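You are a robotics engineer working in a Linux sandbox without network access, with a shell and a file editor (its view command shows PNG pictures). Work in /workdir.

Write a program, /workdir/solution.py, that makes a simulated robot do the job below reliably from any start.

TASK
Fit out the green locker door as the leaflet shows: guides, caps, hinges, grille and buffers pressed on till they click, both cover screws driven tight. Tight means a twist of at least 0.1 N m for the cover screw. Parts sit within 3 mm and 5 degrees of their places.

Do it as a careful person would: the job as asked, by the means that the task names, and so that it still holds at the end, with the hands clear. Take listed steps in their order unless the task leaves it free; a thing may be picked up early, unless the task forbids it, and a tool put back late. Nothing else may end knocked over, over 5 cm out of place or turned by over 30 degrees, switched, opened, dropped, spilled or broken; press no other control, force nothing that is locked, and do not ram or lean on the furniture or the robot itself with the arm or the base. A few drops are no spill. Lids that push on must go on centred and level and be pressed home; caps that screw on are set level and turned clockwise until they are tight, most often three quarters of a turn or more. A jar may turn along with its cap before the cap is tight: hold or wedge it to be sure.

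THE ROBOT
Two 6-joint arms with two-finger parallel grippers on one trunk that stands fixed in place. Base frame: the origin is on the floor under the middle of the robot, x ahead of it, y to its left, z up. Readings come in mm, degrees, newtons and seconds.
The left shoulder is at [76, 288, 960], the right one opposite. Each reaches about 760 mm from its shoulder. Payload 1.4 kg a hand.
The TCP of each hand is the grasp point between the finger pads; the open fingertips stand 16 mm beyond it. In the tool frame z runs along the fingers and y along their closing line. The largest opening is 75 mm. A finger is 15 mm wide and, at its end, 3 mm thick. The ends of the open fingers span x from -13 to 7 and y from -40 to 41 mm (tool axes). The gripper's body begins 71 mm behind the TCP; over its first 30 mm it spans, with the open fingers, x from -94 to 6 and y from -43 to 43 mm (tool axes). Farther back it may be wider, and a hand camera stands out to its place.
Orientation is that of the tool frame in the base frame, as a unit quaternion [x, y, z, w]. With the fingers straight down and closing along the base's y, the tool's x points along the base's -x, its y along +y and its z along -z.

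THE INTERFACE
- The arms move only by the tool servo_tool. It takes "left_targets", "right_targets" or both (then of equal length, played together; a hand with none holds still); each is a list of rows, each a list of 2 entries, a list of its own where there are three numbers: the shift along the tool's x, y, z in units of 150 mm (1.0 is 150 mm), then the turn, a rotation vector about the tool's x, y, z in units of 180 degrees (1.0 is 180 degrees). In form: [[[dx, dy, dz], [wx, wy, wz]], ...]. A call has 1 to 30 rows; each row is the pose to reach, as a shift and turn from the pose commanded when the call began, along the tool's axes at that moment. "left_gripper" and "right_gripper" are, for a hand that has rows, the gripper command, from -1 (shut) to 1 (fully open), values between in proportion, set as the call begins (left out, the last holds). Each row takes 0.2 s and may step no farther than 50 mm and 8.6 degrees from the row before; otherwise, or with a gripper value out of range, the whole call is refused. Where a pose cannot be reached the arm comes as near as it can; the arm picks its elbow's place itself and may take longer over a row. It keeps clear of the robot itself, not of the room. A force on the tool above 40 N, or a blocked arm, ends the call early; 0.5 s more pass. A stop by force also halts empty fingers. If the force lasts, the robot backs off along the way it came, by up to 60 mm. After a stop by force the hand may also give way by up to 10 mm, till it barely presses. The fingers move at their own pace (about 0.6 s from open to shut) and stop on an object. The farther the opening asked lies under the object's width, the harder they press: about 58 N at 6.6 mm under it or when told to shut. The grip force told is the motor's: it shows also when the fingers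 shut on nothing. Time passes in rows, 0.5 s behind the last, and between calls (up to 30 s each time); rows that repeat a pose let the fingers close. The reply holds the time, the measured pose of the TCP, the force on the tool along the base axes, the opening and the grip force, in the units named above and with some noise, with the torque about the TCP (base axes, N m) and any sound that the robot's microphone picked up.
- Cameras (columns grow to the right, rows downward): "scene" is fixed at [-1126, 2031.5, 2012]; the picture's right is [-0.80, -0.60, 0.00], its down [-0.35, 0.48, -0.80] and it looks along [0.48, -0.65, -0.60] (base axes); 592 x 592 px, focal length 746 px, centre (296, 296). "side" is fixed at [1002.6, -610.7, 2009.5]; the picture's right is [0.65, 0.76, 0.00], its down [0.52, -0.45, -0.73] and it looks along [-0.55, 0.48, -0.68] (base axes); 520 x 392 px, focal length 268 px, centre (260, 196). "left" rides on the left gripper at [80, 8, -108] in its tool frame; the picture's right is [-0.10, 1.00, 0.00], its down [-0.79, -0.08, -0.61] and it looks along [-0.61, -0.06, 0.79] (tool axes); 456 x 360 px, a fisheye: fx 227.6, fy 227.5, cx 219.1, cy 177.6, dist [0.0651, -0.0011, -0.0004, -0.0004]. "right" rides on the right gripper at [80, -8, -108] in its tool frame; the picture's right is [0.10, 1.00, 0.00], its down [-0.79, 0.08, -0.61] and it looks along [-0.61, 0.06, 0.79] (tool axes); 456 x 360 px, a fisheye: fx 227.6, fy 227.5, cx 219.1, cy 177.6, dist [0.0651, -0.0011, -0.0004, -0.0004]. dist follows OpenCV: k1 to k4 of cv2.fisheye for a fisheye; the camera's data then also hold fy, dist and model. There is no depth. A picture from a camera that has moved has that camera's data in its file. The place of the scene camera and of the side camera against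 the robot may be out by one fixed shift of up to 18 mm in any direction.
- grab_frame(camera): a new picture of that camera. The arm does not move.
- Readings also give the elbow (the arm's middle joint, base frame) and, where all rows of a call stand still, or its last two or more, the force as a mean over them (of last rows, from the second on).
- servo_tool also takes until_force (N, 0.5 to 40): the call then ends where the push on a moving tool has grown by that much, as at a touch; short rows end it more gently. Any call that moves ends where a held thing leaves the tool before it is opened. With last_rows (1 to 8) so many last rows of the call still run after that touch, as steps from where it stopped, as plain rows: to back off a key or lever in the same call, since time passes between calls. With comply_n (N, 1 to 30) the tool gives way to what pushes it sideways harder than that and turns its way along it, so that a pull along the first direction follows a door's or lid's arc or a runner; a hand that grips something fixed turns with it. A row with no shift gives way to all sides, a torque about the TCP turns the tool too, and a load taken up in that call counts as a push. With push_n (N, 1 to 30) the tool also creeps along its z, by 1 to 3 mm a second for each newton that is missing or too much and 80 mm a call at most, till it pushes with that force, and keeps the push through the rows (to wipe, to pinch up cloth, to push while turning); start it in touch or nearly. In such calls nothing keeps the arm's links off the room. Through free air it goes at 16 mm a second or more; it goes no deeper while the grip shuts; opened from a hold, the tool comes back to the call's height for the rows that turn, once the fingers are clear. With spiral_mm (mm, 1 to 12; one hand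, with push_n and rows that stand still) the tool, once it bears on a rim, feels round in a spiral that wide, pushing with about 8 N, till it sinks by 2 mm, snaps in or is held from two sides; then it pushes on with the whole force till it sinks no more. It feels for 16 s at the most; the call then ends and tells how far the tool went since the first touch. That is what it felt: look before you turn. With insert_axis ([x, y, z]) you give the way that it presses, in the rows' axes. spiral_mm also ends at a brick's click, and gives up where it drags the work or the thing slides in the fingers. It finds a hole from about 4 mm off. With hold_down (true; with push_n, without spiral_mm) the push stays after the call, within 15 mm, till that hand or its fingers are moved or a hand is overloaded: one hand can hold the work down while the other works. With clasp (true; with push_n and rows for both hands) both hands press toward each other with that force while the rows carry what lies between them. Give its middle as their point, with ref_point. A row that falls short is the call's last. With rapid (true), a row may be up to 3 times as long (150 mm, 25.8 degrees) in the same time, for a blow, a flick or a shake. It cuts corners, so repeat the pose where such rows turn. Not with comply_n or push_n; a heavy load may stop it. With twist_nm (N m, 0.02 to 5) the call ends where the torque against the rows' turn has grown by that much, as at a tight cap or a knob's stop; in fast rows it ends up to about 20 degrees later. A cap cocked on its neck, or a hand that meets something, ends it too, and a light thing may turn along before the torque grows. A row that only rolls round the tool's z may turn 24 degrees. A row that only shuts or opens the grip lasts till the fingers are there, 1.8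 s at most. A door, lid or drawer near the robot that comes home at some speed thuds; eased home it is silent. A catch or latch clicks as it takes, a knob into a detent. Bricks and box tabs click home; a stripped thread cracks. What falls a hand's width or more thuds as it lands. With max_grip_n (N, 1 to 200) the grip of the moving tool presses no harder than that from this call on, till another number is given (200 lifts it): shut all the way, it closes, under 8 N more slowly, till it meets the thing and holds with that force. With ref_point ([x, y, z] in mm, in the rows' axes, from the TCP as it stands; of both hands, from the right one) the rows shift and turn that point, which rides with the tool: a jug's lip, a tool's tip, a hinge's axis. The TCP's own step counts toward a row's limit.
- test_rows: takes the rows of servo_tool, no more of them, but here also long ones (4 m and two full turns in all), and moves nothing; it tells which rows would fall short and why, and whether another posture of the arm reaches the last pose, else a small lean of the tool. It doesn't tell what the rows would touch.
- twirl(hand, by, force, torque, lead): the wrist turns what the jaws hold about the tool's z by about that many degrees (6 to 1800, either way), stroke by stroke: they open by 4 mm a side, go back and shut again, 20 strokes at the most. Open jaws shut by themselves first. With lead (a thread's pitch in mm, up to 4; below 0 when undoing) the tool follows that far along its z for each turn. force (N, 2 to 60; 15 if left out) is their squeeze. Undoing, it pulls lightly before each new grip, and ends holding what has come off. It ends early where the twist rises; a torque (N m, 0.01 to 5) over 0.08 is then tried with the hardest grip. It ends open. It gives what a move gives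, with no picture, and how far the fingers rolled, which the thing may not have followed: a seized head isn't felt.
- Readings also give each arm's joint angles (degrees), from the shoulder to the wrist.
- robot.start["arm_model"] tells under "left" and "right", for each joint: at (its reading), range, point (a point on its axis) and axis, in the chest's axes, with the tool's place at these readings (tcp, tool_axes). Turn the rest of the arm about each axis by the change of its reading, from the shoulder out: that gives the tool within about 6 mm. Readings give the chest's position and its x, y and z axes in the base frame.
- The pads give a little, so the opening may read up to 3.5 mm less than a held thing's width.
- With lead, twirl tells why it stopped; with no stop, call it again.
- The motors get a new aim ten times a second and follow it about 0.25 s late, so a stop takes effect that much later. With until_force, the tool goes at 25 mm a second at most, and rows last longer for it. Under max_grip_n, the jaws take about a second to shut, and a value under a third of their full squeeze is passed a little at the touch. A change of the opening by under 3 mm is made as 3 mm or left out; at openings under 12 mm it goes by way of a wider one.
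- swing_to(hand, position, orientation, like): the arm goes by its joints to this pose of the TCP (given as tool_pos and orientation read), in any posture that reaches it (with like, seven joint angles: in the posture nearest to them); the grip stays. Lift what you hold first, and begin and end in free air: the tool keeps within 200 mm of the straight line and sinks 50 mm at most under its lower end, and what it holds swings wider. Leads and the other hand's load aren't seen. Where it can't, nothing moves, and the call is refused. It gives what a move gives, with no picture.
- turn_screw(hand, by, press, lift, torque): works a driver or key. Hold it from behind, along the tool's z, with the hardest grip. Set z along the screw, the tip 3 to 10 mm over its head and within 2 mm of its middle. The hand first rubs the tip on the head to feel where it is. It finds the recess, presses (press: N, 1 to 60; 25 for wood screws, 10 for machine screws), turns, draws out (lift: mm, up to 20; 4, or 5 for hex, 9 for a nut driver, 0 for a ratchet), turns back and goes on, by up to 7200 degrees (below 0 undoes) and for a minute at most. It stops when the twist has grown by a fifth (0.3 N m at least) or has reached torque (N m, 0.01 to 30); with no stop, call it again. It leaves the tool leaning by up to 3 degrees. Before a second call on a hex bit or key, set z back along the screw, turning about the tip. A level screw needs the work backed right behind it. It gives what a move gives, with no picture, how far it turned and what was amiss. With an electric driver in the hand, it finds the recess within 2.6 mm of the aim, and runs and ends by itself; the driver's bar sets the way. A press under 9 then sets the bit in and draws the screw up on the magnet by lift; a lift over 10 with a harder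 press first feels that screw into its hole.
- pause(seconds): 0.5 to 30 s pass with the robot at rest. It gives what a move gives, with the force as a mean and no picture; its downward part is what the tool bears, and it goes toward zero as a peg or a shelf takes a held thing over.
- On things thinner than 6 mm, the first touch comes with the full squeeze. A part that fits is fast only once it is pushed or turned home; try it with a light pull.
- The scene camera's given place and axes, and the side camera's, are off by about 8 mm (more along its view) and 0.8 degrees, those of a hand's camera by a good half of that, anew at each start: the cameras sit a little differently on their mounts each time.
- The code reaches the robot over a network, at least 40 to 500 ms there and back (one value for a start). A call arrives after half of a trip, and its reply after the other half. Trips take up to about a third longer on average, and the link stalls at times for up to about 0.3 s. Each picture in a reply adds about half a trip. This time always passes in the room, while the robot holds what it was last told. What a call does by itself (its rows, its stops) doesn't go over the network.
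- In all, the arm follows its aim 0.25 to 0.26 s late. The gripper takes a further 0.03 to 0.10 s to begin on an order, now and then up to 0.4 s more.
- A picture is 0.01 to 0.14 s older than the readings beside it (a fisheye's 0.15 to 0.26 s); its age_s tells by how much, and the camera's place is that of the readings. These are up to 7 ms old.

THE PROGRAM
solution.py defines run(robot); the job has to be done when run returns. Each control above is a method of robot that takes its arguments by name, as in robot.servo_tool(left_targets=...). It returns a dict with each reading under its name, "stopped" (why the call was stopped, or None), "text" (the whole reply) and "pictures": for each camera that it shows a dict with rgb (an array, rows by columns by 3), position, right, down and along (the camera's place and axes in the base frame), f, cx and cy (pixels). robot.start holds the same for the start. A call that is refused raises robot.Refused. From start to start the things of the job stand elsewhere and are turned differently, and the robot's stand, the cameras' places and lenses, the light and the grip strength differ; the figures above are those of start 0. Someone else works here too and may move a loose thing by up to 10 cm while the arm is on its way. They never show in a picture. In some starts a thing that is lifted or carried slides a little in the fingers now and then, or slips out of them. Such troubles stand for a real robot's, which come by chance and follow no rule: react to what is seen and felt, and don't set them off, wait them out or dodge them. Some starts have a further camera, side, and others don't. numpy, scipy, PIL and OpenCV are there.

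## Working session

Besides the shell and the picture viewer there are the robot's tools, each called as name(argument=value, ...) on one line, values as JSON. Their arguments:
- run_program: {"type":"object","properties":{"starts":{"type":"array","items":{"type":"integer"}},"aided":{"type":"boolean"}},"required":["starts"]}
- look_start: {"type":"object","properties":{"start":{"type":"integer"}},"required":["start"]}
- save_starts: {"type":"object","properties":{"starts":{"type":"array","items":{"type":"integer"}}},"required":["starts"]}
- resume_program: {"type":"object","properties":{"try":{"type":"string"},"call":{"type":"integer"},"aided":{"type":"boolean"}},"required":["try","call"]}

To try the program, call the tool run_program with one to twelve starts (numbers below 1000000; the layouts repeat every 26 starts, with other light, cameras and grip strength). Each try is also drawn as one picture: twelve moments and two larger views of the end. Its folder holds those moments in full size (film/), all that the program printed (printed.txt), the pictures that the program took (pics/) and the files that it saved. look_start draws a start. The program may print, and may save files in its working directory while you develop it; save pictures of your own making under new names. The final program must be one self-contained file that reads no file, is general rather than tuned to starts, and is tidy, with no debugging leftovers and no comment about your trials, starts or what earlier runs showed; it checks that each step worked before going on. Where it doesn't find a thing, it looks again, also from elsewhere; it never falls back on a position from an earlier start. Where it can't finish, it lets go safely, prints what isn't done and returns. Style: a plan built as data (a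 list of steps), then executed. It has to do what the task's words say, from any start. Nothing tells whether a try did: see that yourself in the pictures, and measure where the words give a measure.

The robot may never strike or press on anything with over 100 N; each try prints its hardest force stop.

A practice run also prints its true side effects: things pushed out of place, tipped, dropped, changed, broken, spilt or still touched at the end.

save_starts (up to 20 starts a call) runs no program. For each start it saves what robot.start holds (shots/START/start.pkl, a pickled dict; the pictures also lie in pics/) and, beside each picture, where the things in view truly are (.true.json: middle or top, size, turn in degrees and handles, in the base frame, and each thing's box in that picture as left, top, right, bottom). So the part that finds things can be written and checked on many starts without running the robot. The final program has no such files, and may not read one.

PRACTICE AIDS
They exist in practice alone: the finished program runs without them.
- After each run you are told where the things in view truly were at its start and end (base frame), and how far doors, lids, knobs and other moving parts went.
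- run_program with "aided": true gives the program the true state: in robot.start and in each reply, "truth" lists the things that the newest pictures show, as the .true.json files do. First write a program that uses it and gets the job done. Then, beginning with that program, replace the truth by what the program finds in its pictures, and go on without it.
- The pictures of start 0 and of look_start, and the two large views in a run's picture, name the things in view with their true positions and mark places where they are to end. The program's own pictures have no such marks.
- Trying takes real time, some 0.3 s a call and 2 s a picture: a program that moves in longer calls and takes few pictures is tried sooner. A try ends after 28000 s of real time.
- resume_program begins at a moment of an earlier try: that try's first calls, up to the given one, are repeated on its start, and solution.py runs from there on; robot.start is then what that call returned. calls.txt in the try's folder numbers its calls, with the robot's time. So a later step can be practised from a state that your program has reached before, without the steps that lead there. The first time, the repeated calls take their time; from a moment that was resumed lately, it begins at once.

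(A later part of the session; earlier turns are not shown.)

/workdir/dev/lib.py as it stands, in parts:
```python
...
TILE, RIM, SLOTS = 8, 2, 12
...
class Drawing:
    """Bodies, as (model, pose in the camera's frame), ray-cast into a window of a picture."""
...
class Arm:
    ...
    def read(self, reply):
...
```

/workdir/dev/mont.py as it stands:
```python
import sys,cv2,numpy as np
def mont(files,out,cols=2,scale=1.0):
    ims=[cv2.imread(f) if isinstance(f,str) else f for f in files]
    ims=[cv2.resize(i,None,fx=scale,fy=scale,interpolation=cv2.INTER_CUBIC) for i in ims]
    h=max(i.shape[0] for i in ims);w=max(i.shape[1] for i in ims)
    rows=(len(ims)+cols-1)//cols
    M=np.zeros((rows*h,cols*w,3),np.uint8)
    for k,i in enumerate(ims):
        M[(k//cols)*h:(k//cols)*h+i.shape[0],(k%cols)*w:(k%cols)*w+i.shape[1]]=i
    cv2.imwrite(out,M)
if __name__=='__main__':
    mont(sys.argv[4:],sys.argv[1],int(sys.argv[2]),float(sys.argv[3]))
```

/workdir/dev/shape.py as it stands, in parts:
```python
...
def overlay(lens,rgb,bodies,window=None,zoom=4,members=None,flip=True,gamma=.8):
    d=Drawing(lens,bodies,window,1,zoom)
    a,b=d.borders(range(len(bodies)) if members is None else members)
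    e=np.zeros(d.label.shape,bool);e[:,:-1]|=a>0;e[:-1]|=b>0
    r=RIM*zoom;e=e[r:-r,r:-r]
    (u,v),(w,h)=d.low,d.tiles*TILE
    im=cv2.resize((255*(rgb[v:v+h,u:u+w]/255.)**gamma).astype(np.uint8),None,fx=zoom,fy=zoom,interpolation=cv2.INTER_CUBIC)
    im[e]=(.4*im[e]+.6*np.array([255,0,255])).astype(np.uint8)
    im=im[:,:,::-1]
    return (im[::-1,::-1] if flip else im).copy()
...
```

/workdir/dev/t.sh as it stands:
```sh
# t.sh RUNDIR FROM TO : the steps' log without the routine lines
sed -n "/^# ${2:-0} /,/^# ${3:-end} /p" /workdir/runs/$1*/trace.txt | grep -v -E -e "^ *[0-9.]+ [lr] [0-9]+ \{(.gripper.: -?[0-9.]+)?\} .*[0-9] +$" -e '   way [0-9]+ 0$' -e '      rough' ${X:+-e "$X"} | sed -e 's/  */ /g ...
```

```bash
cd /workdir; X='look|eased|height|^    [a-z ]* \[|way|rough|size|reachable' W=190 sh dev/t.sh 047_start138 7 11 | head -150
```

```text
# 7 fit latch rod call 399 real 667 cpu 143
 fetch 4.6 [2.4 344.2 14.3] l p2 pad3 pitch5 sl0
 recheck False -50/-1.37/0.22 [-0.1 -1.3 -0. 0. 0. -0.2] -41/-1.28/0.29 p35
 MISHAP the latch rod does not lie as it did
found latch rod [18. 334. 10.] 872/1.59/2.03 True
 fetch 4.8 [17.8 334.1 10.4] l p2 pad3 pitch5 sl3
 recheck True 198/1.74/1.76 [0.5 0.3 0.1 -0. 0. 0. ] p36
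 deliver None [-184.9 168.2 -0. ]
 inhand True 171/1.63/1.71 [0.8 2.3 3.3 -1.8 0.7 -0.3] 228/1.69/2.55 [-0.2 1. 6.5 -2.1 0.5 -0.3] p37
 MISHAP the latch rod sits badly in the fingers
 deliver None None
 any place 1.9
 inhand False 223/1.72/2.43 [0. 0.1 -0.2 -0.1 0. -0. ] 225/1.72/2.47 [0. 0.2 -0.3 -0.2 -0.2 -0. ] p38
 fetch 2.2 [-19.5 288.4 1.9] l p3 pad3 pitch0 sl0
 recheck True 188/1.78/1.98 [0.2 0.1 0. -0. -0. 0.3] p39
 832.4 l 4 {1.5} [-18.6 270.5 17. ] F [-8.6 1.2 5.4] g25.8 
 deliver 0 [-70. 0. 16.8]
 inhand False 114/1.25/1.84 [-0.5 -1.5 -2.6 1.7 0.5 -0.2] 133/1.29/2.04 [-0.9 2.1 -9.1 5.2 0.9 -0.4] p40
 host [0.5 -0.8 0. -0. 0. 2.1] p41
 855.8 l 10 {5.0} [-69.2 102.2 34.3] F [-10.4 5. 5.3] g8.7 
 857.2 l 4 {1.0} [-69.4 102.4 33.9] F [2.8 -3.4 4.9] g8.7 
 host [0.5 -0.8 -0. -0. -0. 0.4] p42
 inspect True False 226/1.11/1.16 [-0.5 1.8 0.4 0.3 -0. -0.2] 237/1.09/1.25 [-0.4 3.7 4.3 1.5 0.6 -0.3] p43
# 8 fit latch rod call 467 real 738 cpu 153
 fetch 1.8 [3.7 394. 14.3] l p1 pad3 pitch39 sl0
 recheck True 88/1.38/1.27 [-2.3 0.7 -0.3 0. -0. 0. ] 81/1.36/1.26 p44
 deliver 0 [-40. 0. 16.8]
 inhand False 29/1.04/0.54 [0.2 0.4 -0.3 -0.6 -0.3 -0.2] 36/0.97/0.86 [0.4 3.4 0.7 -0.1 -0.7 -0.4] p45
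 host [0.1 -0.6 -0. -0. -0. -4.3] p46
 910.7 l 10 {5.0} [-40. -43.9 29.2] F [-6.4 5.3 7. ] g8.7 
 912.2 l 4 {1.0} [-40. -44.5 29.3] F [5.5 -3.6 5.7] g8.7 
 host [-0.2 -0.7 0. -0. -0. -5.1] p47
 inspect True False 162/0.97/1.05 [0.8 -0.5 0.3 0.3 0. -0. ] 160/0.96/1.06 [0.8 -0.6 0.3 0.4 0.1 -0. ] p48
# 9 square follower call 505 real 768 cpu 157
 host [0.4 -0.3 0. -0. -0. -2.8] p49 p50
 host [-0.8 0. 0. -0. -0. 0.7] p51 p52
# 10 fit lock cover call 529 real 787 cpu 159
 fetch 0.0 [-95.1 -334.3 25.5] r p0 pad0 pitch9 sl0
 recheck True 650/1.55/1.86 [0. -0.1 0. -0. 0. 0. ] 524/1.39/0.72 p53
 deliver 0 [-55. 0. 3.4]
 995.6 r 23 {} [-20. -127. 132.4] F [-1.1 -0.7 -0.4] g0.0 the held thing left the tool; the commanded pose is now the measured one 
 MISHAP the held thing left the tool; the commanded pose is now the measured one
# FAILED Traceback (most recent call last):
 File "/workdir/dev/dbg.py", line 61, in dev_run
 try: f.persist(getattr(f,st.action),st)
 ~~~~~~~~~^^^^^^^^^^^^^^^^^^^^^^^^^
 File "/workdir/dev/lib.py", line 2333, in persist
 return action(*arguments)
 File "/workdir/dev/lib.py", line 2395, in fit
 self.work(step, *min(offers, key=lambda offer: offer[1].best_pick(offer[0].pose)[0]))
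 ~~~~~~~~~^^^^^^^^^^^^^^^^^^^^^^^^^^^^^^^^^^^^^^^^^^^^^^^^^^^^^^^^^^^^^^^^^^^^^^^^^^^^
 File "/workdir/dev/lib.py", line 2409, in work
 part = self.search(step.name, part)
 File "/workdir/dev/lib.py", line 2139, in search
 stayed = refined(lost.kind, lost.pose, best_views(evidence, lost.centre[None], 4), (4, 2, 2, 1, 1))
 File "/workdir/dev/lib.py", line 1466, in refined
 part = judged(kind, fit_body(kind.model, pose, list(others), others.get, prior, scales), evidence)
 ~~~~~~~~^^^^^^^^^^^^^^^^^^^^^^^^^^^^^^^^^^^^^^^^^^^^^^^^^^^^^^^^^^^
 File "/workdir/dev/lib.py", line 1165, in fit_body
 step, _ = least_squares(errors, prior, step, knee=1.2, rounds=3)
 ~~~~~~~~~~~~~^^^^^^^^^^^^^^^^^^^^^^^^^^^^^^^^^^^^^^^^^
 File "/workdir/dev/lib.py", line 119, in least_squares
 r = residuals(x)
 File "/workdir/dev/lib.py", line 1163, in errors
 return np.concatenate([marks.errors(lens, eye @ moved) / 2 for lens, eye, marks in found])
 ~~~~~~~~~~~~~~^^^^^^^^^^^^^^^^^^^^^^^^^^^^^^^^^^^^^^^^^^^^^^^^^^^^^^^^^^^^^^^^^^^^^
ValueError: need at least one array to concatenate

# 11 fit cover screw call 551 real 826 cpu 172
```

```bash
cd /workdir/dev; python - <<'E'
s=open('shape.py').read()
s=s.replace("""    d=Drawing(lens,bodies,window,1,zoom)
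    a,b=d.borders""","""    if zoom>2:
        import copy;lens=copy.copy(lens);lens.tables={};low,high=np.array(window)
        corner=np.clip(low//TILE,0,lens.size//TILE-1).astype(int);tiles=np.clip(np.ceil(high/TILE)-corner,1,lens.size//TILE-corner).astype(int)
        lens.centre=lens.centre-corner*TILE;lens.size=tiles*TILE;rgb=rgb[corner[1]*TILE:,corner[0]*TILE:];window=None
    d=Drawing(lens,bodies,window,1,zoom)
    a,b=d.borders""")
open('shape.py','w').write(s)
E
cat m.py raw.py; python m.py 047_start138 44-53 x; grep -n "" /workdir/runs/047_start138/calls.txt | sed -n '525,555p' | cut -c1-80
```

```text
import sys,glob,cv2
from mont import mont
d=glob.glob('/workdir/runs/'+sys.argv[1]+'*')[0];fs=sorted(glob.glob(d+'/o/*.png'))
ks=[]
for a in sys.argv[2:]:
    if '-' in a: x,y=map(int,a.split('-'));ks+=range(x,y+1)
    elif a.isdigit(): ks.append(int(a))
    else: ks+=[int(f.split('/')[-1][:3]) for f in fs if a in f.split('/')[-1]]
ims=[]
for k in ks:
    for f in fs:
        if int(f.split('/')[-1][:3])==k:
            im=cv2.imread(f);s=260/max(im.shape[:2]);ims.append(cv2.resize(im,None,fx=s,fy=s,interpolation=cv2.INTER_AREA))
mont(ims,'/workdir/v/a.png',min(5,len(ims)),1)
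import sys,glob,cv2,numpy as np
from mont import mont
d=glob.glob('/workdir/runs/'+sys.argv[1]+'*')[0]
calls=[int(l.split()[0]) for l in open(d+'/calls.txt') if 'grab_frame' in l]
pics=sorted((p for p in glob.glob(d+'/pics/*.png') if not p.split('/')[-1].startswith('000')),key=lambda p:int(p.split('/')[-1].split('_')[0]))
print(len(calls),len(pics))
ims=[]
for a in sys.argv[2:]:
    c,*box=map(int,a.split(','));k=int(np.argmin(np.abs(np.array(calls)-c)))-len(calls)
    im=cv2.imread(pics[k]);print(c,calls[k],pics[k])
    if box: x,y,h=box;im=im[max(0,y-h):y+h,max(0,x-h):x+h]
    s=600/max(im.shape[:2]);ims.append(cv2.resize(im,None,fx=s,fy=s,interpolation=cv2.INTER_CUBIC))
mont(ims,'/workdir/v/a.png',min(2,len(ims)),1)
525:525 964.1 s servo_tool
526:526 964.2 s grab_frame
527:527 970.0 s servo_tool
528:528 973.9 s servo_tool
529:529 974.0 s grab_frame
530:530 980.8 s servo_tool
531:531 980.9 s grab_frame
532:532 983.3 s servo_tool
533:533 984.2 s servo_tool
534:534 985.0 s servo_tool
535:535 985.8 s servo_tool
536:536 986.6 s servo_tool
537:537 987.5 s servo_tool
538:538 988.3 s servo_tool
539:539 989.9 s servo_tool
540:540 991.8 s servo_tool
541:541 995.6 s servo_tool
542:542 996.9 s servo_tool
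543:543 999.8 s servo_tool
544:544 1001.6 s servo_tool
545:545 1001.8 s grab_frame
546:546 1007.7 s servo_tool
547:547 1009.7 s servo_tool
548:548 1009.8 s grab_frame
549:549 1014.9 s servo_tool
550:550 1015.0 s grab_frame
551:551 1029.5 s servo_tool
552:552 1038.2 s servo_tool
553:553 1038.3 s grab_frame
554:554 1041.7 s servo_tool
555:555 1042.6 s servo_tool
```

View /workdir/v/a.png

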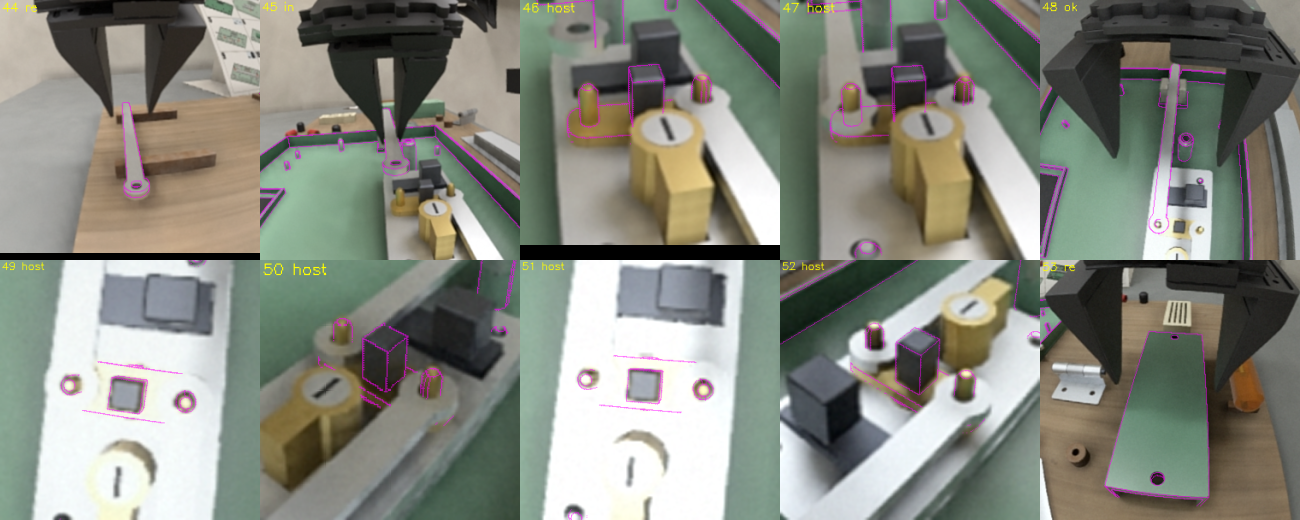

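```bash
cd /workdir/dev; python raw.py 047_start138 545 548 550 553; sed -n '/^# 10 /,/^# 11 /p' /workdir/runs/047_start138/trace.txt | grep -v '^  File\|^    [a-z~^]' | cut -c1-170 | tail -32
```

```text
420 420
545 545 /workdir/runs/047_start138/pics/596_right.png
548 548 /workdir/runs/047_start138/pics/600_right.png
550 550 /workdir/runs/047_start138/pics/602_right.png
553 553 /workdir/runs/047_start138/pics/605_right.png
 999.8 r 11 {'gripper': 1.0} [-28.5 -83.5  56.4] F [-9.1 -4.9  0.5] Mz -0.07 gap 75.1 0.1  
1001.6 r 6 {'gripper': 1.0} [-31.  -83.1  42.1] F [-3.9 -2.1  3.5] Mz -0.06 gap 75.1 0.0  
   look [-0.5 -0.9 -0.  -0.1  0.1 -0. ] ok 0.75
   way 3 0
1007.7 r 24 {'gripper': 1.0} [   1.9 -143.3   84.9] F [10.2  1.6 -0.3] Mz 0.08 gap 75.1 0.1  
1009.7 r 7 {'gripper': 1.0} [  10.7 -149.3   67.8] F [-2.4  0.  21.7] Mz -0.07 gap 74.8 0.0  
   look [ 0.2  0.9  3.6 -0.1 -0.4 -0. ] ok 0.78
   way 3 0
1014.9 r 20 {'gripper': 1.0} [   6.6 -108.2   58.6] F [-4.9  2.7  7.4] Mz -0.03 gap 74.8 0.1  
   look [-0.1  1.7  1.4  0.5 -0.2  0.6] ok 0.60
      rough lock cover [  -5.9 -200.1    0. ] 0.40
      rough lock cover [  39.1 -194.1    0. ] 0.47
      rough lock cover [ -50.9 -203.1    0. ] 0.40
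      rough lock cover [  84.1 -194.1    0. ] 0.75
      rough lock cover [ -26.9 -242.1    0. ] 0.66
      rough lock cover [  21.1 -236.1    0. ] 0.96
      rough lock cover [  66.1 -236.1    0. ] 1.18
      rough lock cover [ -32.9 -161.1    0. ] 0.24
      rough lock cover [ 108.1 -254.1    0. ] 1.86
      rough lock cover [-56.9 -62.1   0. ] -0.02
      rough lock cover [ -71.9 -245.1    0. ] 0.37
      rough lock cover [ -98.9 -116.1    0. ] 0.11
# FAILED Traceback (most recent call last):
         ~~~~~~~~~^^^^^^^^^^^^^^^^^^^^^^^^^
                        ~~~~~~~~^^^^^^^^^^^^^^^^^^^^^^^^^^^^^^^^^^^^^^^^^^^^^^^^^^^^^^^^^^^
              ~~~~~~~~~~~~~^^^^^^^^^^^^^^^^^^^^^^^^^^^^^^^^^^^^^^^^^
           ~~~~~~~~~~~~~~^^^^^^^^^^^^^^^^^^^^^^^^^^^^^^^^^^^^^^^^^^^^^^^^^^^^^^^^^^^^^^^^^^^^^
ValueError: need at least one array to concatenate

   way 1 0
1029.5 r 18 {} [-340.5 -371.9  253.1] F [ 5.1 -1.3  1.7] Mz -0.08 gap 75.1 0.1  
# 11 fit cover screw call 551 real 826 cpu 172
```

View /workdir/v/a.png

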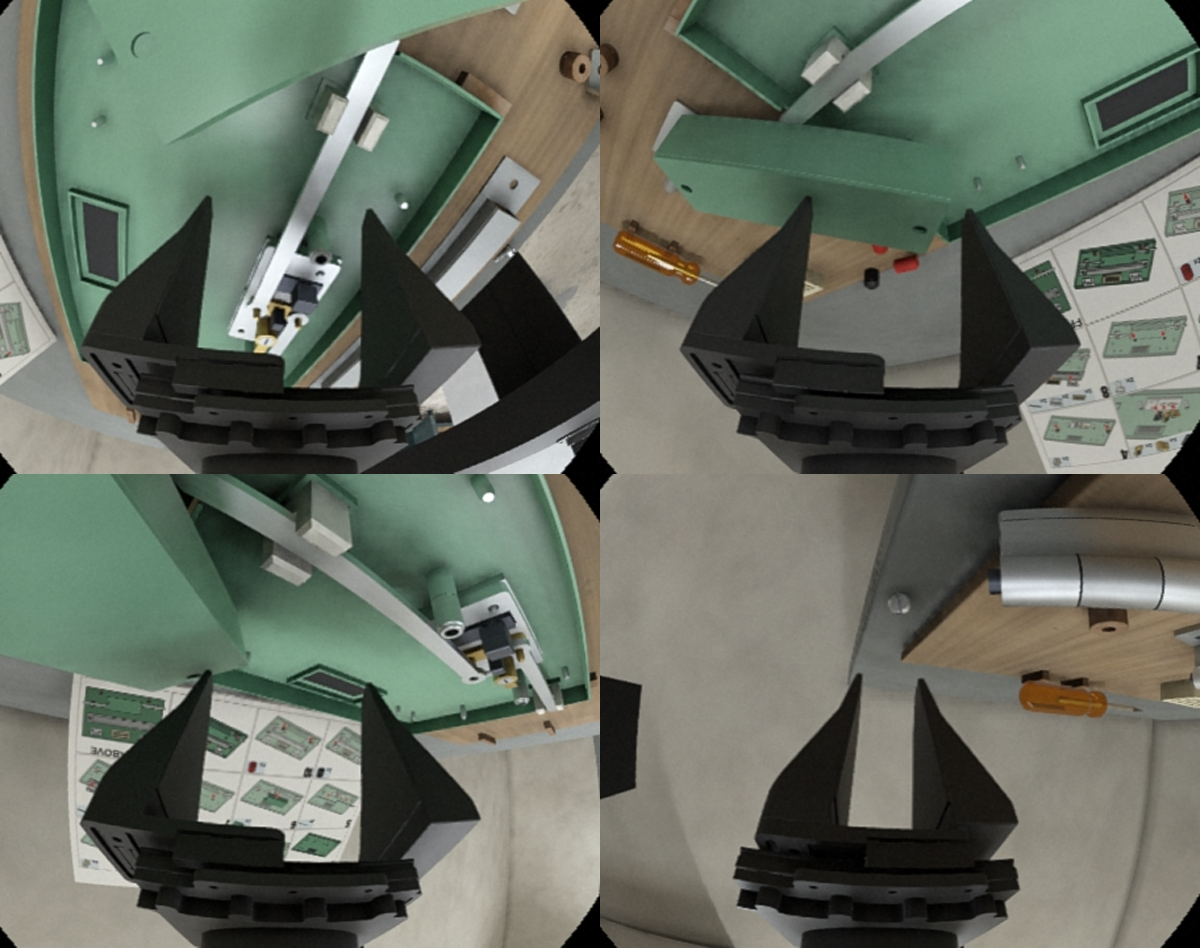

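```bash
cd /workdir/runs; for d in 04*; do awk -v d=$d '/^# [0-9]/{s=$2" "$4" "$5} /MISHAP.*(left the tool|slipped out)/{print d, s, substr(p,1,70)} /^ *[0-9.]+ [lr] /{p=$0}' $d/trace.txt; done; ls -d 04* | wc -l; grep -h MISHAP 04[67]*/trace.txt | cut -c1-70 | sed 's/the [a-z]* [a-z]* \(does\|sits\|did\)/X \1/; s/the [a-z]* \(does\|sits\|did\)/X \1/; s/missed.*/missed/; s/row [0-9]*//' | sort | uniq -c | sort -rn
```

```text
041_start101 0 far parts  316.0 r 24 {} [ 162.3 -178.4  123.1] F [-2.2  1.1 -1.3] Mz -0.02 gap 
041_start101 1 lock case  579.2 l 6 {} [-177.   268.8   47.5] F [-0.3 -0.2 -0.4] Mz 0.04 gap 0.
041_start101 1 lock case  617.7 l 19 {} [-38.3  96.7  94.4] F [-6.2  3.   0.6] Mz 0.0 gap 0.0 3
041_start101 4 dead bolt  869.3 r 6 {} [-171.6 -193.3   54.3] F [-0.8  0.2 -0.3] Mz 0.04 gap 0.
041_start101 6 rod guide 1101.9 l 24 {} [-111.   375.5  118. ] F [ 0.1  0.1 -0.3] Mz 0.0 gap 0.
041_start101 7 latch rod 1315.0 l 12 {} [-53.8 164.3  98.1] F [-11.1   3.5  -0.5] Mz 0.01 gap 0
042_start127 8 latch rod 1025.9 l 6 {} [-127.1  303.4   41.6] F [-0.3 -0.1 -1.3] Mz 0.01 gap 0.
046_start175 7 latch rod 1035.7 l 12 {} [-86.2 248.4  85. ] F [-0.3  0.4 -0.9] Mz 0.01 gap 0.0 
047_start113 16 hinge call 2240.8 r 24 {} [  -7.7 -198.5  104.1] F [ 0.6 -0.4 -0.2] Mz -0.01 gap 
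047_start138 10 lock cover  995.6 r 23 {} [ -20.  -127.   132.4] F [-1.1 -0.7 -0.4] Mz 0.02 gap 0
29
     47   MISHAP X does not lie as it did
     28   MISHAP X sits badly in the fingers
     14   MISHAP X did not find its seat
      3   MISHAP the fingers missed
      1   MISHAP the hand touched something above the push cap
      1   MISHAP the hand touched something above the cover screw
      1   MISHAP stopped in  (right hand): the held thing left the tool; 
      1   MISHAP stopped in  (right hand): the held thing left the tool;
      1   MISHAP stopped in  (right hand): the force on the tool passed i
      1   MISHAP stopped in  (left hand): the held thing left the tool; t
      1   MISHAP stopped in  (left hand): the force on the tool passed it
      1   MISHAP X did not meet what they were shut on
```

```bash
cd /workdir; export X='look|eased|^    [a-z ]* \[|way|rough |size|reachable|push_n|\{[0-9.]*\}'; W=140 sh dev/t.sh 047_start137 12 13; W=140 sh dev/t.sh 047_start113 12 13
```

```text
# 12 fit cover screw call 505 real 828 cpu 213
 fetch 2.3 [-75.1 -194.6 4.6] l p0 pad4 pitch54 sl0
 recheck True 7/-0.17/0.78 [-0.8 0.4 -0.1 0. 0. 0.2] 4/-0.20/0.57 p49
 deliver 0 [-55. -68. 28.4]
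 inhand False 7/0.99/1.01 [-0. -0.8 0.4 -0.1 -0.1 0.3] 7/0.96/1.14 [-0.4 -1.9 2.8 -2.3 0.6 0.6] p50
 height [-0.4 -1.8 1.5 -1. 0. 0.2]
 height [-0.9 -2.3 0.1 -1.4 0.3 0.3]
 height [0.7 -0.6 2.7 -1.7 0.5 0.6]
 inspect False False 2/0.12/0.26 [0.1 0.4 0. -0.2 0.1 0. ] 3/0.16/0.27 [0.2 0.2 2.9 -1.9 0. 0. ] p51
 inspect False False 0/-0.67/0.21 [0.3 0.3 -0. -0.2 0. 0. ] 2/-0.58/0.34 [0.5 0.5 -4.8 145.9 -102. -0. ] p52
 inspect False False -2/-0.87/0.19 [0.3 0.3 -0. -0.4 0.2 0. ] 2/-0.48/0.30 [1.6 0.8 -6.5 176.8 26. 0. ] p53
found cover screw [-55. -60. 41.] 66/0.24/1.25 True
 fetch 2.0 [-54.5 -60.3 40.8] l p0 pad4 pitch54 sl0
 recheck True 10/0.68/0.86 [0.2 -0.1 -0. 0. -0.1 0.3] p54
 deliver 0 [-55. -68. 28.4]
 inhand False 5/1.08/0.59 [0.1 -0.1 -0.2 0.1 -0.1 0.3] 6/1.09/0.64 [0.3 0.1 -2.3 0.1 -0.1 1.1] p55
 height [-1.5 -3. 5. -2.2 0.4 -0.1]
 height [-1.8 -3.7 4.3 -2.9 0.6 -0. ]
 height [0.1 -3.4 7.4 -3.4 0.4 0.1]
 inhand False 5/1.16/0.49 [-0.1 0.1 -0.2 0.1 -0.1 0.2] 5/1.14/0.51 [-1.1 -3. 0.2 -9.2 2.9 -0.2] p56
 height [-0.6 -1.1 5.9 -0.6 0.6 0.1]
 height [-0.1 -0.7 7.3 -0.9 0.7 0.4]
 inhand False 6/0.98/0.76 [0.1 0.1 -0.2 0. -0. 0.2] 6/0.98/0.77 [0.1 -0. -1.4 -0.9 0.3 1.3] p57
 height [-1.6 -5. 6.1 -5.4 1.1 -0.4]
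 height [-0.2 -8.8 3.9 -8.3 3.3 -0.7]
 height [3.5 -9.3 1.2 -7.8 2.2 -0.6]
 height [3.7 -9.4 3.5 -7.7 2. -0.6]
 inhand False 8/1.04/0.99 [0.1 0.1 -0.2 -0.1 -0.1 0. ] 8/1.05/1.03 [0.2 0.3 -1. 0. -0.4 0.2] p58
 height [-1. -3.2 6.9 -3.8 0.8 -0.5]
 height [0.2 -1.5 7.6 -3.9 0.8 -0.2]
 inhand False 7/1.05/0.88 [0. 0. -0. 0.1 -0.1 -0.2] 7/0.97/0.88 [-1. -3.2 0.7 -10.3 2.8 -0.1] p59
 height [-1. -3.3 6.9 -4.3 1.1 -0.1]
 height [-0.5 -8.5 4.7 -6.6 3.2 -0.9]
 height [3.1 -9. 1.6 -6.1 2.1 -0.8]
 height [2.4 -8.7 -0.9 -8.6 -2.1 0.8]
 height [4.4 -9.5 3.2 -8.1 -2. 0.7]
 inhand False 9/1.11/1.10 [0. 0. -0. -0. -0. 0.1] 9/1.12/1.10 [0.2 0.3 -0.5 0.8 -0.3 0.3] p60
 height [-0.8 -4.8 6.3 -5.6 0.9 -0.1]
 height [0.3 -4.8 8. -5.8 0.8 -0. ]
 inhand False 9/1.23/1.00 [0. 0. 0.1 0.2 -0.1 -0.1] 9/1.22/1.00 [0. -0.2 0.6 -0.2 -0.2 0.1] p61
 height [0. -3. 7.1 -6.9 1.9 -0.8]
 height [0.5 -2.5 8. -7.1 2. -0.6]
 MISHAP the cover screw did not find its seat
 deliver None None
 any place 0.9
 inhand False 6/1.21/0.65 [0.1 -0.1 0.3 0.1 0.1 0.1] 6/1.19/0.70 [-2.7 2.6 2.6 10.1 10.1 -0. ] p62
 fetch 0.8 [-139.3 367.7 11.3] l p0 pad3 pitch20 sl0
 recheck True 4/-0.95/0.74 [-2. -1.3 -0.1 -0. -0. -0. ] 0/-0.94/0.39 p63
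 MISHAP the fingers missed the cover screw
found cover screw [-147. 373. 5.] 70/0.31/1.27 True
 fetch 2.0 [-147.4 372.9 4.7] l p0 pad4 pitch54 sl0
 recheck True 9/0.55/0.62 [-0.2 0.3 -0. 0. -0. 0.1] p64
 deliver 0 [-55. -68. 28.4]
 inhand False 8/0.90/1.12 [0.3 0.1 -0. -0.5 0.7 -0.4] 8/0.94/1.10 [-0.9 -0.6 0.3 -2.8 4.5 -1.7] p65
 MISHAP the cover screw sits badly in the fingers
 deliver None None
 any place 0.9
 inhand False 12/1.24/1.54 [0. -0.1 -0. -0.6 0. -0.6] 12/1.25/1.53 [-0.4 -1.8 0.7 -6.4 1.4 -1.7] p66
 fetch 0.8 [-127.1 305.1 11.3] l p0 pad3 pitch20 sl0
 recheck True 19/0.97/1.29 [-0.2 1.1 -0.1 0. 0. 0. ] p67
 deliver 0 [-55. -68. 28.4]
 inhand False 15/0.97/1.44 [0.3 -0.3 0. 0.1 0.1 -0. ] 14/0.98/1.41 [1.6 -0.8 -1.2 -0.9 -1.5 -0.1] p68
 height [-0.1 0.2 -0.1 0.1 -0. -0.2]
 height [-0.2 0.4 -0.2 0.1 -0. -0.2]
 inspect True False 12/0.78/1.12 [-0.2 0.1 -0.2 -0.2 0.1 0. ] 10/0.54/0.94 [-0.9 1.5 -0.3 -0.8 -2. 0. ] p69
# 13 drive cover screw call 747 real 1191 cpu 250
# 12 fit cover screw call 812 real 1152 cpu 257
 fetch 5.9 [-167.6 -264.5 4.9] r p0 pad5 pitch15 sl0
 recheck True 21/1.22/1.09 [-0.2 0.4 -0. -0.2 0.1 0.9] 11/0.62/0.61 p76
 deliver None [-60.8 -297.6 2.8]
 inhand False 13/0.78/1.06 [0.2 -0.8 0.1 -0.5 -0. 0.2] 12/0.91/1.02 [-0.1 0.5 3.9 11.8 -2.8 0.9] p77
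 fetch 2.0 [-63.3 -308.6 4.6] r p0 pad4 pitch54 sl0
 recheck True 11/0.26/0.91 [-1.3 -0.3 -0.1 -0. -0.1 -0.6] 7/0.28/0.59 p78
 deliver 0 [-55. -68. 28.4]
 inhand False 9/1.07/1.00 [0.2 -0.4 -0.1 -0.1 0. -0.3] 9/1.11/1.01 [1.4 -5.2 1.1 -16.5 -4.3 0.4] p79
 height [-2. 2.6 6.4 1.5 1. -0.1]
 height [-1.3 1.8 7.1 1.7 1. -0.3]
 inhand False 10/1.09/1.22 [0.1 -0.1 0.1 0. -0. -0.3] 10/1.09/1.21 [0.2 -0.7 0.3 -2.2 -0.5 -0.4] p80
 height [-0.9 1.6 6.6 1.2 0.4 0.2]
 height [-0.7 2. 8. 1.4 0.4 0.1]
 inhand False 8/1.22/0.94 [-0. 0. 0. -0.2 -0. -0.2] 9/0.97/1.01 [2.1 -8.6 4. -30.3 -7.8 0.6] p81
 height [-1.7 3.6 7.2 2.6 1.1 0.6]
 height [4. -2.1 3.2 6.7 2.6 0.6]
 height [3.9 -2.3 2.8 7. 2.7 0.7]
 height [0.2 0. 1.7 8.8 -0.4 0.6]
 height [2.9 0.5 5.8 7.8 -1.2 0.6]
 inhand False 9/1.08/1.06 [0. -0.2 0.1 -0.2 -0. 0. ] 10/1.09/1.11 [0.4 -1.7 0.1 -5.1 -1.2 0.4] p82
 height [0.1 3.7 7.1 5.3 1. -0.2]
 height [0.7 3.8 8. 5.7 1.1 -0.4]
 inhand False 9/1.21/1.06 [-0.1 -0.1 0.2 -0.3 -0.1 0.3] 10/1.22/1.10 [-0.1 -0.8 1.7 -2.9 -0.6 0.7] p83
 height [-1.9 2. 5.3 3.8 2.1 1.5]
 height [0.4 0.9 1.9 6.6 3.7 2. ]
 height [0.5 0.9 1.8 6.6 3.8 2. ]
 height [2.2 -0.6 2. 7.5 4. 2.7]
 height [0.7 0.6 4.1 7.8 3.8 2.4]
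 inhand False 10/1.12/1.16 [0.1 -0. 0.2 -0.3 -0.1 0. ] 10/0.96/1.21 [-1.2 4.3 0.5 14.8 4. 0.2] p84
 height [-0.2 1.6 3. 4. 0.2 0.6]
 height [-0.9 2.8 1.9 4.4 0.5 0.6]
 height [0.2 0.8 3.4 4.1 0.4 0.3]
 inspect True False 14/0.93/1.28 [-0.2 -0. 0. 0.1 -0.2 0. ] 14/0.88/1.19 [-0.7 0.8 4.2 2.1 -0.7 0. ] p85
# 13 drive cover screw call 917 real 1368 cpu 268
```

```bash
cd /workdir; export X='look|eased|^    [a-z ]* \[|way|rough |size|reachable|push_n|\{[0-9.]*\}'; W=140 sh dev/t.sh 047_start126 9 11; W=140 sh dev/t.sh 047_start119 6 7; grep -n -B3 -A1 'force on the tool' runs/047_start119/trace.txt runs/047_start138/trace.txt | cut -c1-200
```

```text
# 9 square follower call 501 real 787 cpu 165
 host [0.9 -0.6 0. -0. -0. 4.1] p47 p48
 MISHAP the fingers did not meet what they were shut on
 host [0.5 -0.3 0. -0. -0. 4.2] p49 p50
 host [0.8 0. 0. -0. -0. 0.6] p51 p52
# 10 fit lock cover call 541 real 817 cpu 169
 fetch 0.0 [-94.9 -334.4 25.4] r p0 pad0 pitch9 sl0
 recheck True 579/1.54/1.50 [0.5 -0. 0. -0. 0. 0.1] 515/1.46/0.80 p53
 deliver 0 [-55. 0. 3.4]
 inhand True 108/0.10/0.76 [-0.1 -3. -0.8 1.5 -0.2 0.2] 194/0.13/1.47 [-0.2 -1.1 -2.1 1. 0.2 0. ] p54
 height [-0.1 0.5 1.5 0.3 -0.1 0.1]
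 height [0.3 0.3 2.2 0.1 -0.3 0.2]
 inspect False False 133/0.23/0.78 [0.1 2.1 0.7 -2.2 0.3 0.2] 171/0.21/1.12 [0.1 0.6 2.4 -2.3 0.6 0.3] p55
 inspect False False 229/0.23/0.71 [0.2 3.3 0.4 -2.2 -0. 0.2] 285/0.21/1.13 [0.2 1.9 2.1 -2.5 0.3 0.2] p56
 inspect False False 515/0.28/0.95 [0.2 1.1 2.1 -2.2 0.4 0.2] 517/0.28/0.97 [0.2 1.1 2.2 -2.3 0.2 0.2] p57
 fetch 0.0 [-54.8 1.1 31.5] r p0 pad0 pitch7 sl0
 recheck True 143/0.19/1.00 [-0.2 -0.3 0. -0.2 0.4 0.2] -24/-0.67/0.48 p58
 deliver 0 [-55. 0. 3.4]
 inhand True 171/0.20/1.09 [0. 2.2 0.6 0. -0.7 -0.2] 232/0.21/1.62 [0. 0.6 1.3 0.4 -0.7 -0.2] p59
 height [1.3 0.7 7.9 0.4 -0.8 -0. ]
 height [1.9 1.2 10. 0.4 -1. 0.1]
 inhand False 244/0.25/1.67 [0. -0.1 0. -0.5 -0. 0.1] 247/0.25/1.68 [0. -0.2 0.1 -0.5 -0.1 0.1] p60
 height [0. 0.9 -0.1 -0.2 1.2 -0. ]
 height [-0.4 0.2 0.1 -0.1 1.2 -0.1]
 inspect True False 159/0.17/1.18 [-0. -0. -0. -0.2 0.1 -0. ] 158/0.17/1.13 [-0. 0. -0.2 -0.2 1. -0. ] p61
# 11 fit cover screw call 613 real 901 cpu 180
# 6 fit rod guide call 294 real 750 cpu 221
 fetch 3.3 [-193.3 251.5 7.7] l p1 pad3 pitch-20 sl0
 recheck True 91/1.47/2.08 [-0. 0.4 -0. -0. 0. 0.6] 63/1.16/1.10 p22
 deliver None [-178.2 -184.2 0.6]
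 inhand False 57/1.51/1.16 [0.1 -0.7 0.4 -1.5 -0.8 -0.2] 52/1.31/0.98 [-0.8 2.1 0.1 -0.8 -1.9 -0.1] p23
 748.9 l 3 {gripper: 0.12} [-183.1 -171. 15.4] F [0.2 -0.1 1.3] g42.1 the force on the tool passed its limit at 40 N (the readings are from 
 MISHAP the force on the tool passed its limit at 40 N (the readings are from after the stop); the commanded pose is now the measured one
 deliver None [-178.2 -184.2 0.6]
 inhand True -22/-0.69/-0.15 [-1.7 -0.6 -0.1 -0.8 3.5 0.9] -1/-0.16/0.07 [-0.6 4.2 -4.5 -0.9 -6.6 -0.4] p24
 MISHAP the rod guide sits badly in the fingers
 deliver None None
 any place 2.1
 inhand True -63/-1.84/-0.44 [0.2 -0.2 -0.1 -0.4 0.4 0.1] -54/-1.94/-0.22 [4.6 -12.7 -7.7 -11.8 -3.3 -3.4] p25
 fetch 0.1 [11.7 -16. 14. ] r p1 pad1 pitch9 sl0
 recheck False -49/-1.96/0.01 [0.2 0.1 -0. 0. -0. 0. ] -50/-1.96/0.02 p26
 MISHAP the rod guide does not lie as it did
found rod guide [-163. -206. 8.] 67/1.31/1.36 True
 fetch 2.9 [-162.8 -206.2 8. ] r p1 pad3 pitch-30 sl0
 recheck True 86/1.72/1.77 [3.1 1.9 0.1 -0. 0. 0.4] p27
 deliver None [-65.3 -324.1 0.1]
 inhand False 0/0.00/0.00 [0. 0. 0. 0. 0. 0.] 0/0.00/0.00 [0. 0. 0. 0. 0. 0.] p28
 MISHAP the rod guide sits badly in the fingers
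 deliver None None
 any place 1.4
 inhand False 28/0.53/0.73 [0. -0. 0.7 0.1 0.5 0.1] 29/0.50/0.68 [-0.5 0.1 -0. 1.4 6.6 0.5] p29
 fetch 0.1 [16. -84.9 14.1] r p1 pad1 pitch9 sl0
 recheck False 86/1.30/1.54 [-3.7 -1.6 -0.2 0. 0. 0.2] p30
 MISHAP the rod guide does not lie as it did
found rod guide [12. -86. 13.] 196/0.74/0.91 True
 fetch 0.6 [12.3 -86.2 13.5] r p1 pad1 pitch24 sl0
 recheck True 72/1.42/0.96 [0.4 -0.4 0.1 0. 0. 0.4] p31
 deliver 0 [-40. -135. 2.8]
 inhand False 55/1.24/0.84 [-0.4 1.6 0.4 3.2 1. 0.8] 54/1.22/0.86 [-0.3 0.8 0.6 3. 0.7 0.8] p32
 height [0.4 1.8 0.3 2.6 0.1 1. ]
 inspect True True 47/0.84/0.86 [0. -0.3 -0.1 0.9 -0.2 0.1] 47/0.84/0.92 [0. 0.3 -0.5 1.5 -0.2 0.1] p33
# 7 fit latch rod call 431 real 958 cpu 286runs/047_start119/trace.txt-639- 746.4 l 1 {} [-178.7 -183.7   30.5] F [ 0.5 -1.3 10.6] Mz -0.02 gap 25.1 51.3  
runs/047_start119/trace.txt-640- 747.5 l 1 {} [-178.8 -182.5   29.1] F [ 1.4 -3.4  7.6] Mz 0.01 gap 25.1 50.8  
runs/047_start119/trace.txt-641-   eased [ 1.7 -2.7  3.5 -4.  -2.   0.4] 
runs/047_start119/trace.txt:642: 748.9 l 3 {'gripper': 0.12} [-183.1 -171.    15.4] F [ 0.2 -0.1  1.3] Mz 0.0 gap 42.1 0.0 stopped in row 1 (left hand): the force on the tool passed its limit at 40 N 
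runs/047_start119/trace.txt:643:  MISHAP stopped in row 1 (left hand): the force on the tool passed its limit at 40 N (the readings are from after the stop); the commanded pose is now the measured one
runs/047_start119/trace.txt-644- 750.5 l 3 {} [-183.1 -170.9   15.4] F [-0.1  0.1  1.4] Mz 0.0 gap 42.1 0.0  
--
runs/047_start138/trace.txt-3846-4328.0 r 1 {} [ 127.3 -227.9   20.2] F [-13.8  -2.6   1.6] Mz 0.05 gap 38.3 0.0  
runs/047_start138/trace.txt-3847-4329.0 r 1 {} [ 127.1 -226.8   18.8] F [5.6 0.1 5.9] Mz -0.04 gap 38.3 0.3  
runs/047_start138/trace.txt-3848-   eased [-0.1 -0.2 -0.5  0.1  0.1 -0.1] 
runs/047_start138/trace.txt:3849:4330.0 r 4 {'gripper': -1.0} [ 132.2 -227.5   24.1] F [-11.8  -0.9   2. ] Mz 0.02 gap 17.1 58.6 stopped in row 1 (right hand): the force on the tool passed its limit a
runs/047_start138/trace.txt:3850:  MISHAP stopped in row 1 (right hand): the force on the tool passed its limit at 40 N (the readings are from after the stop); the commanded pose is now the measured o
runs/047_start138/trace.txt-3851-4332.2 r 8 {} [ 128.7 -227.6   44.6] F [ 4.3 -0.5 -3.9] Mz 0.01 gap 17.1 58.7  
```

```bash
cd /workdir; grep -n '^found\|^# [0-9s]' runs/047_start119/trace.txt | cut -c1-80 | awk 'NR<=60' | sed 's/  */ /g' | paste - - | column -t -s$'\t' | cut -c1-170; cd dev; C=$(grep -A0 'pic 23 call' ../runs/047_start119/trace.txt | awk '{print $4}'); D=$(grep -A0 'pic 24 call' ../runs/047_start119/trace.txt | awk '{print $4}'); python raw.py 047_start119 $C $D
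```

```text
232 232
308 308 /workdir/runs/047_start119/pics/352_left.png
323 323 /workdir/runs/047_start119/pics/368_left.pngbash: column: command not found
```

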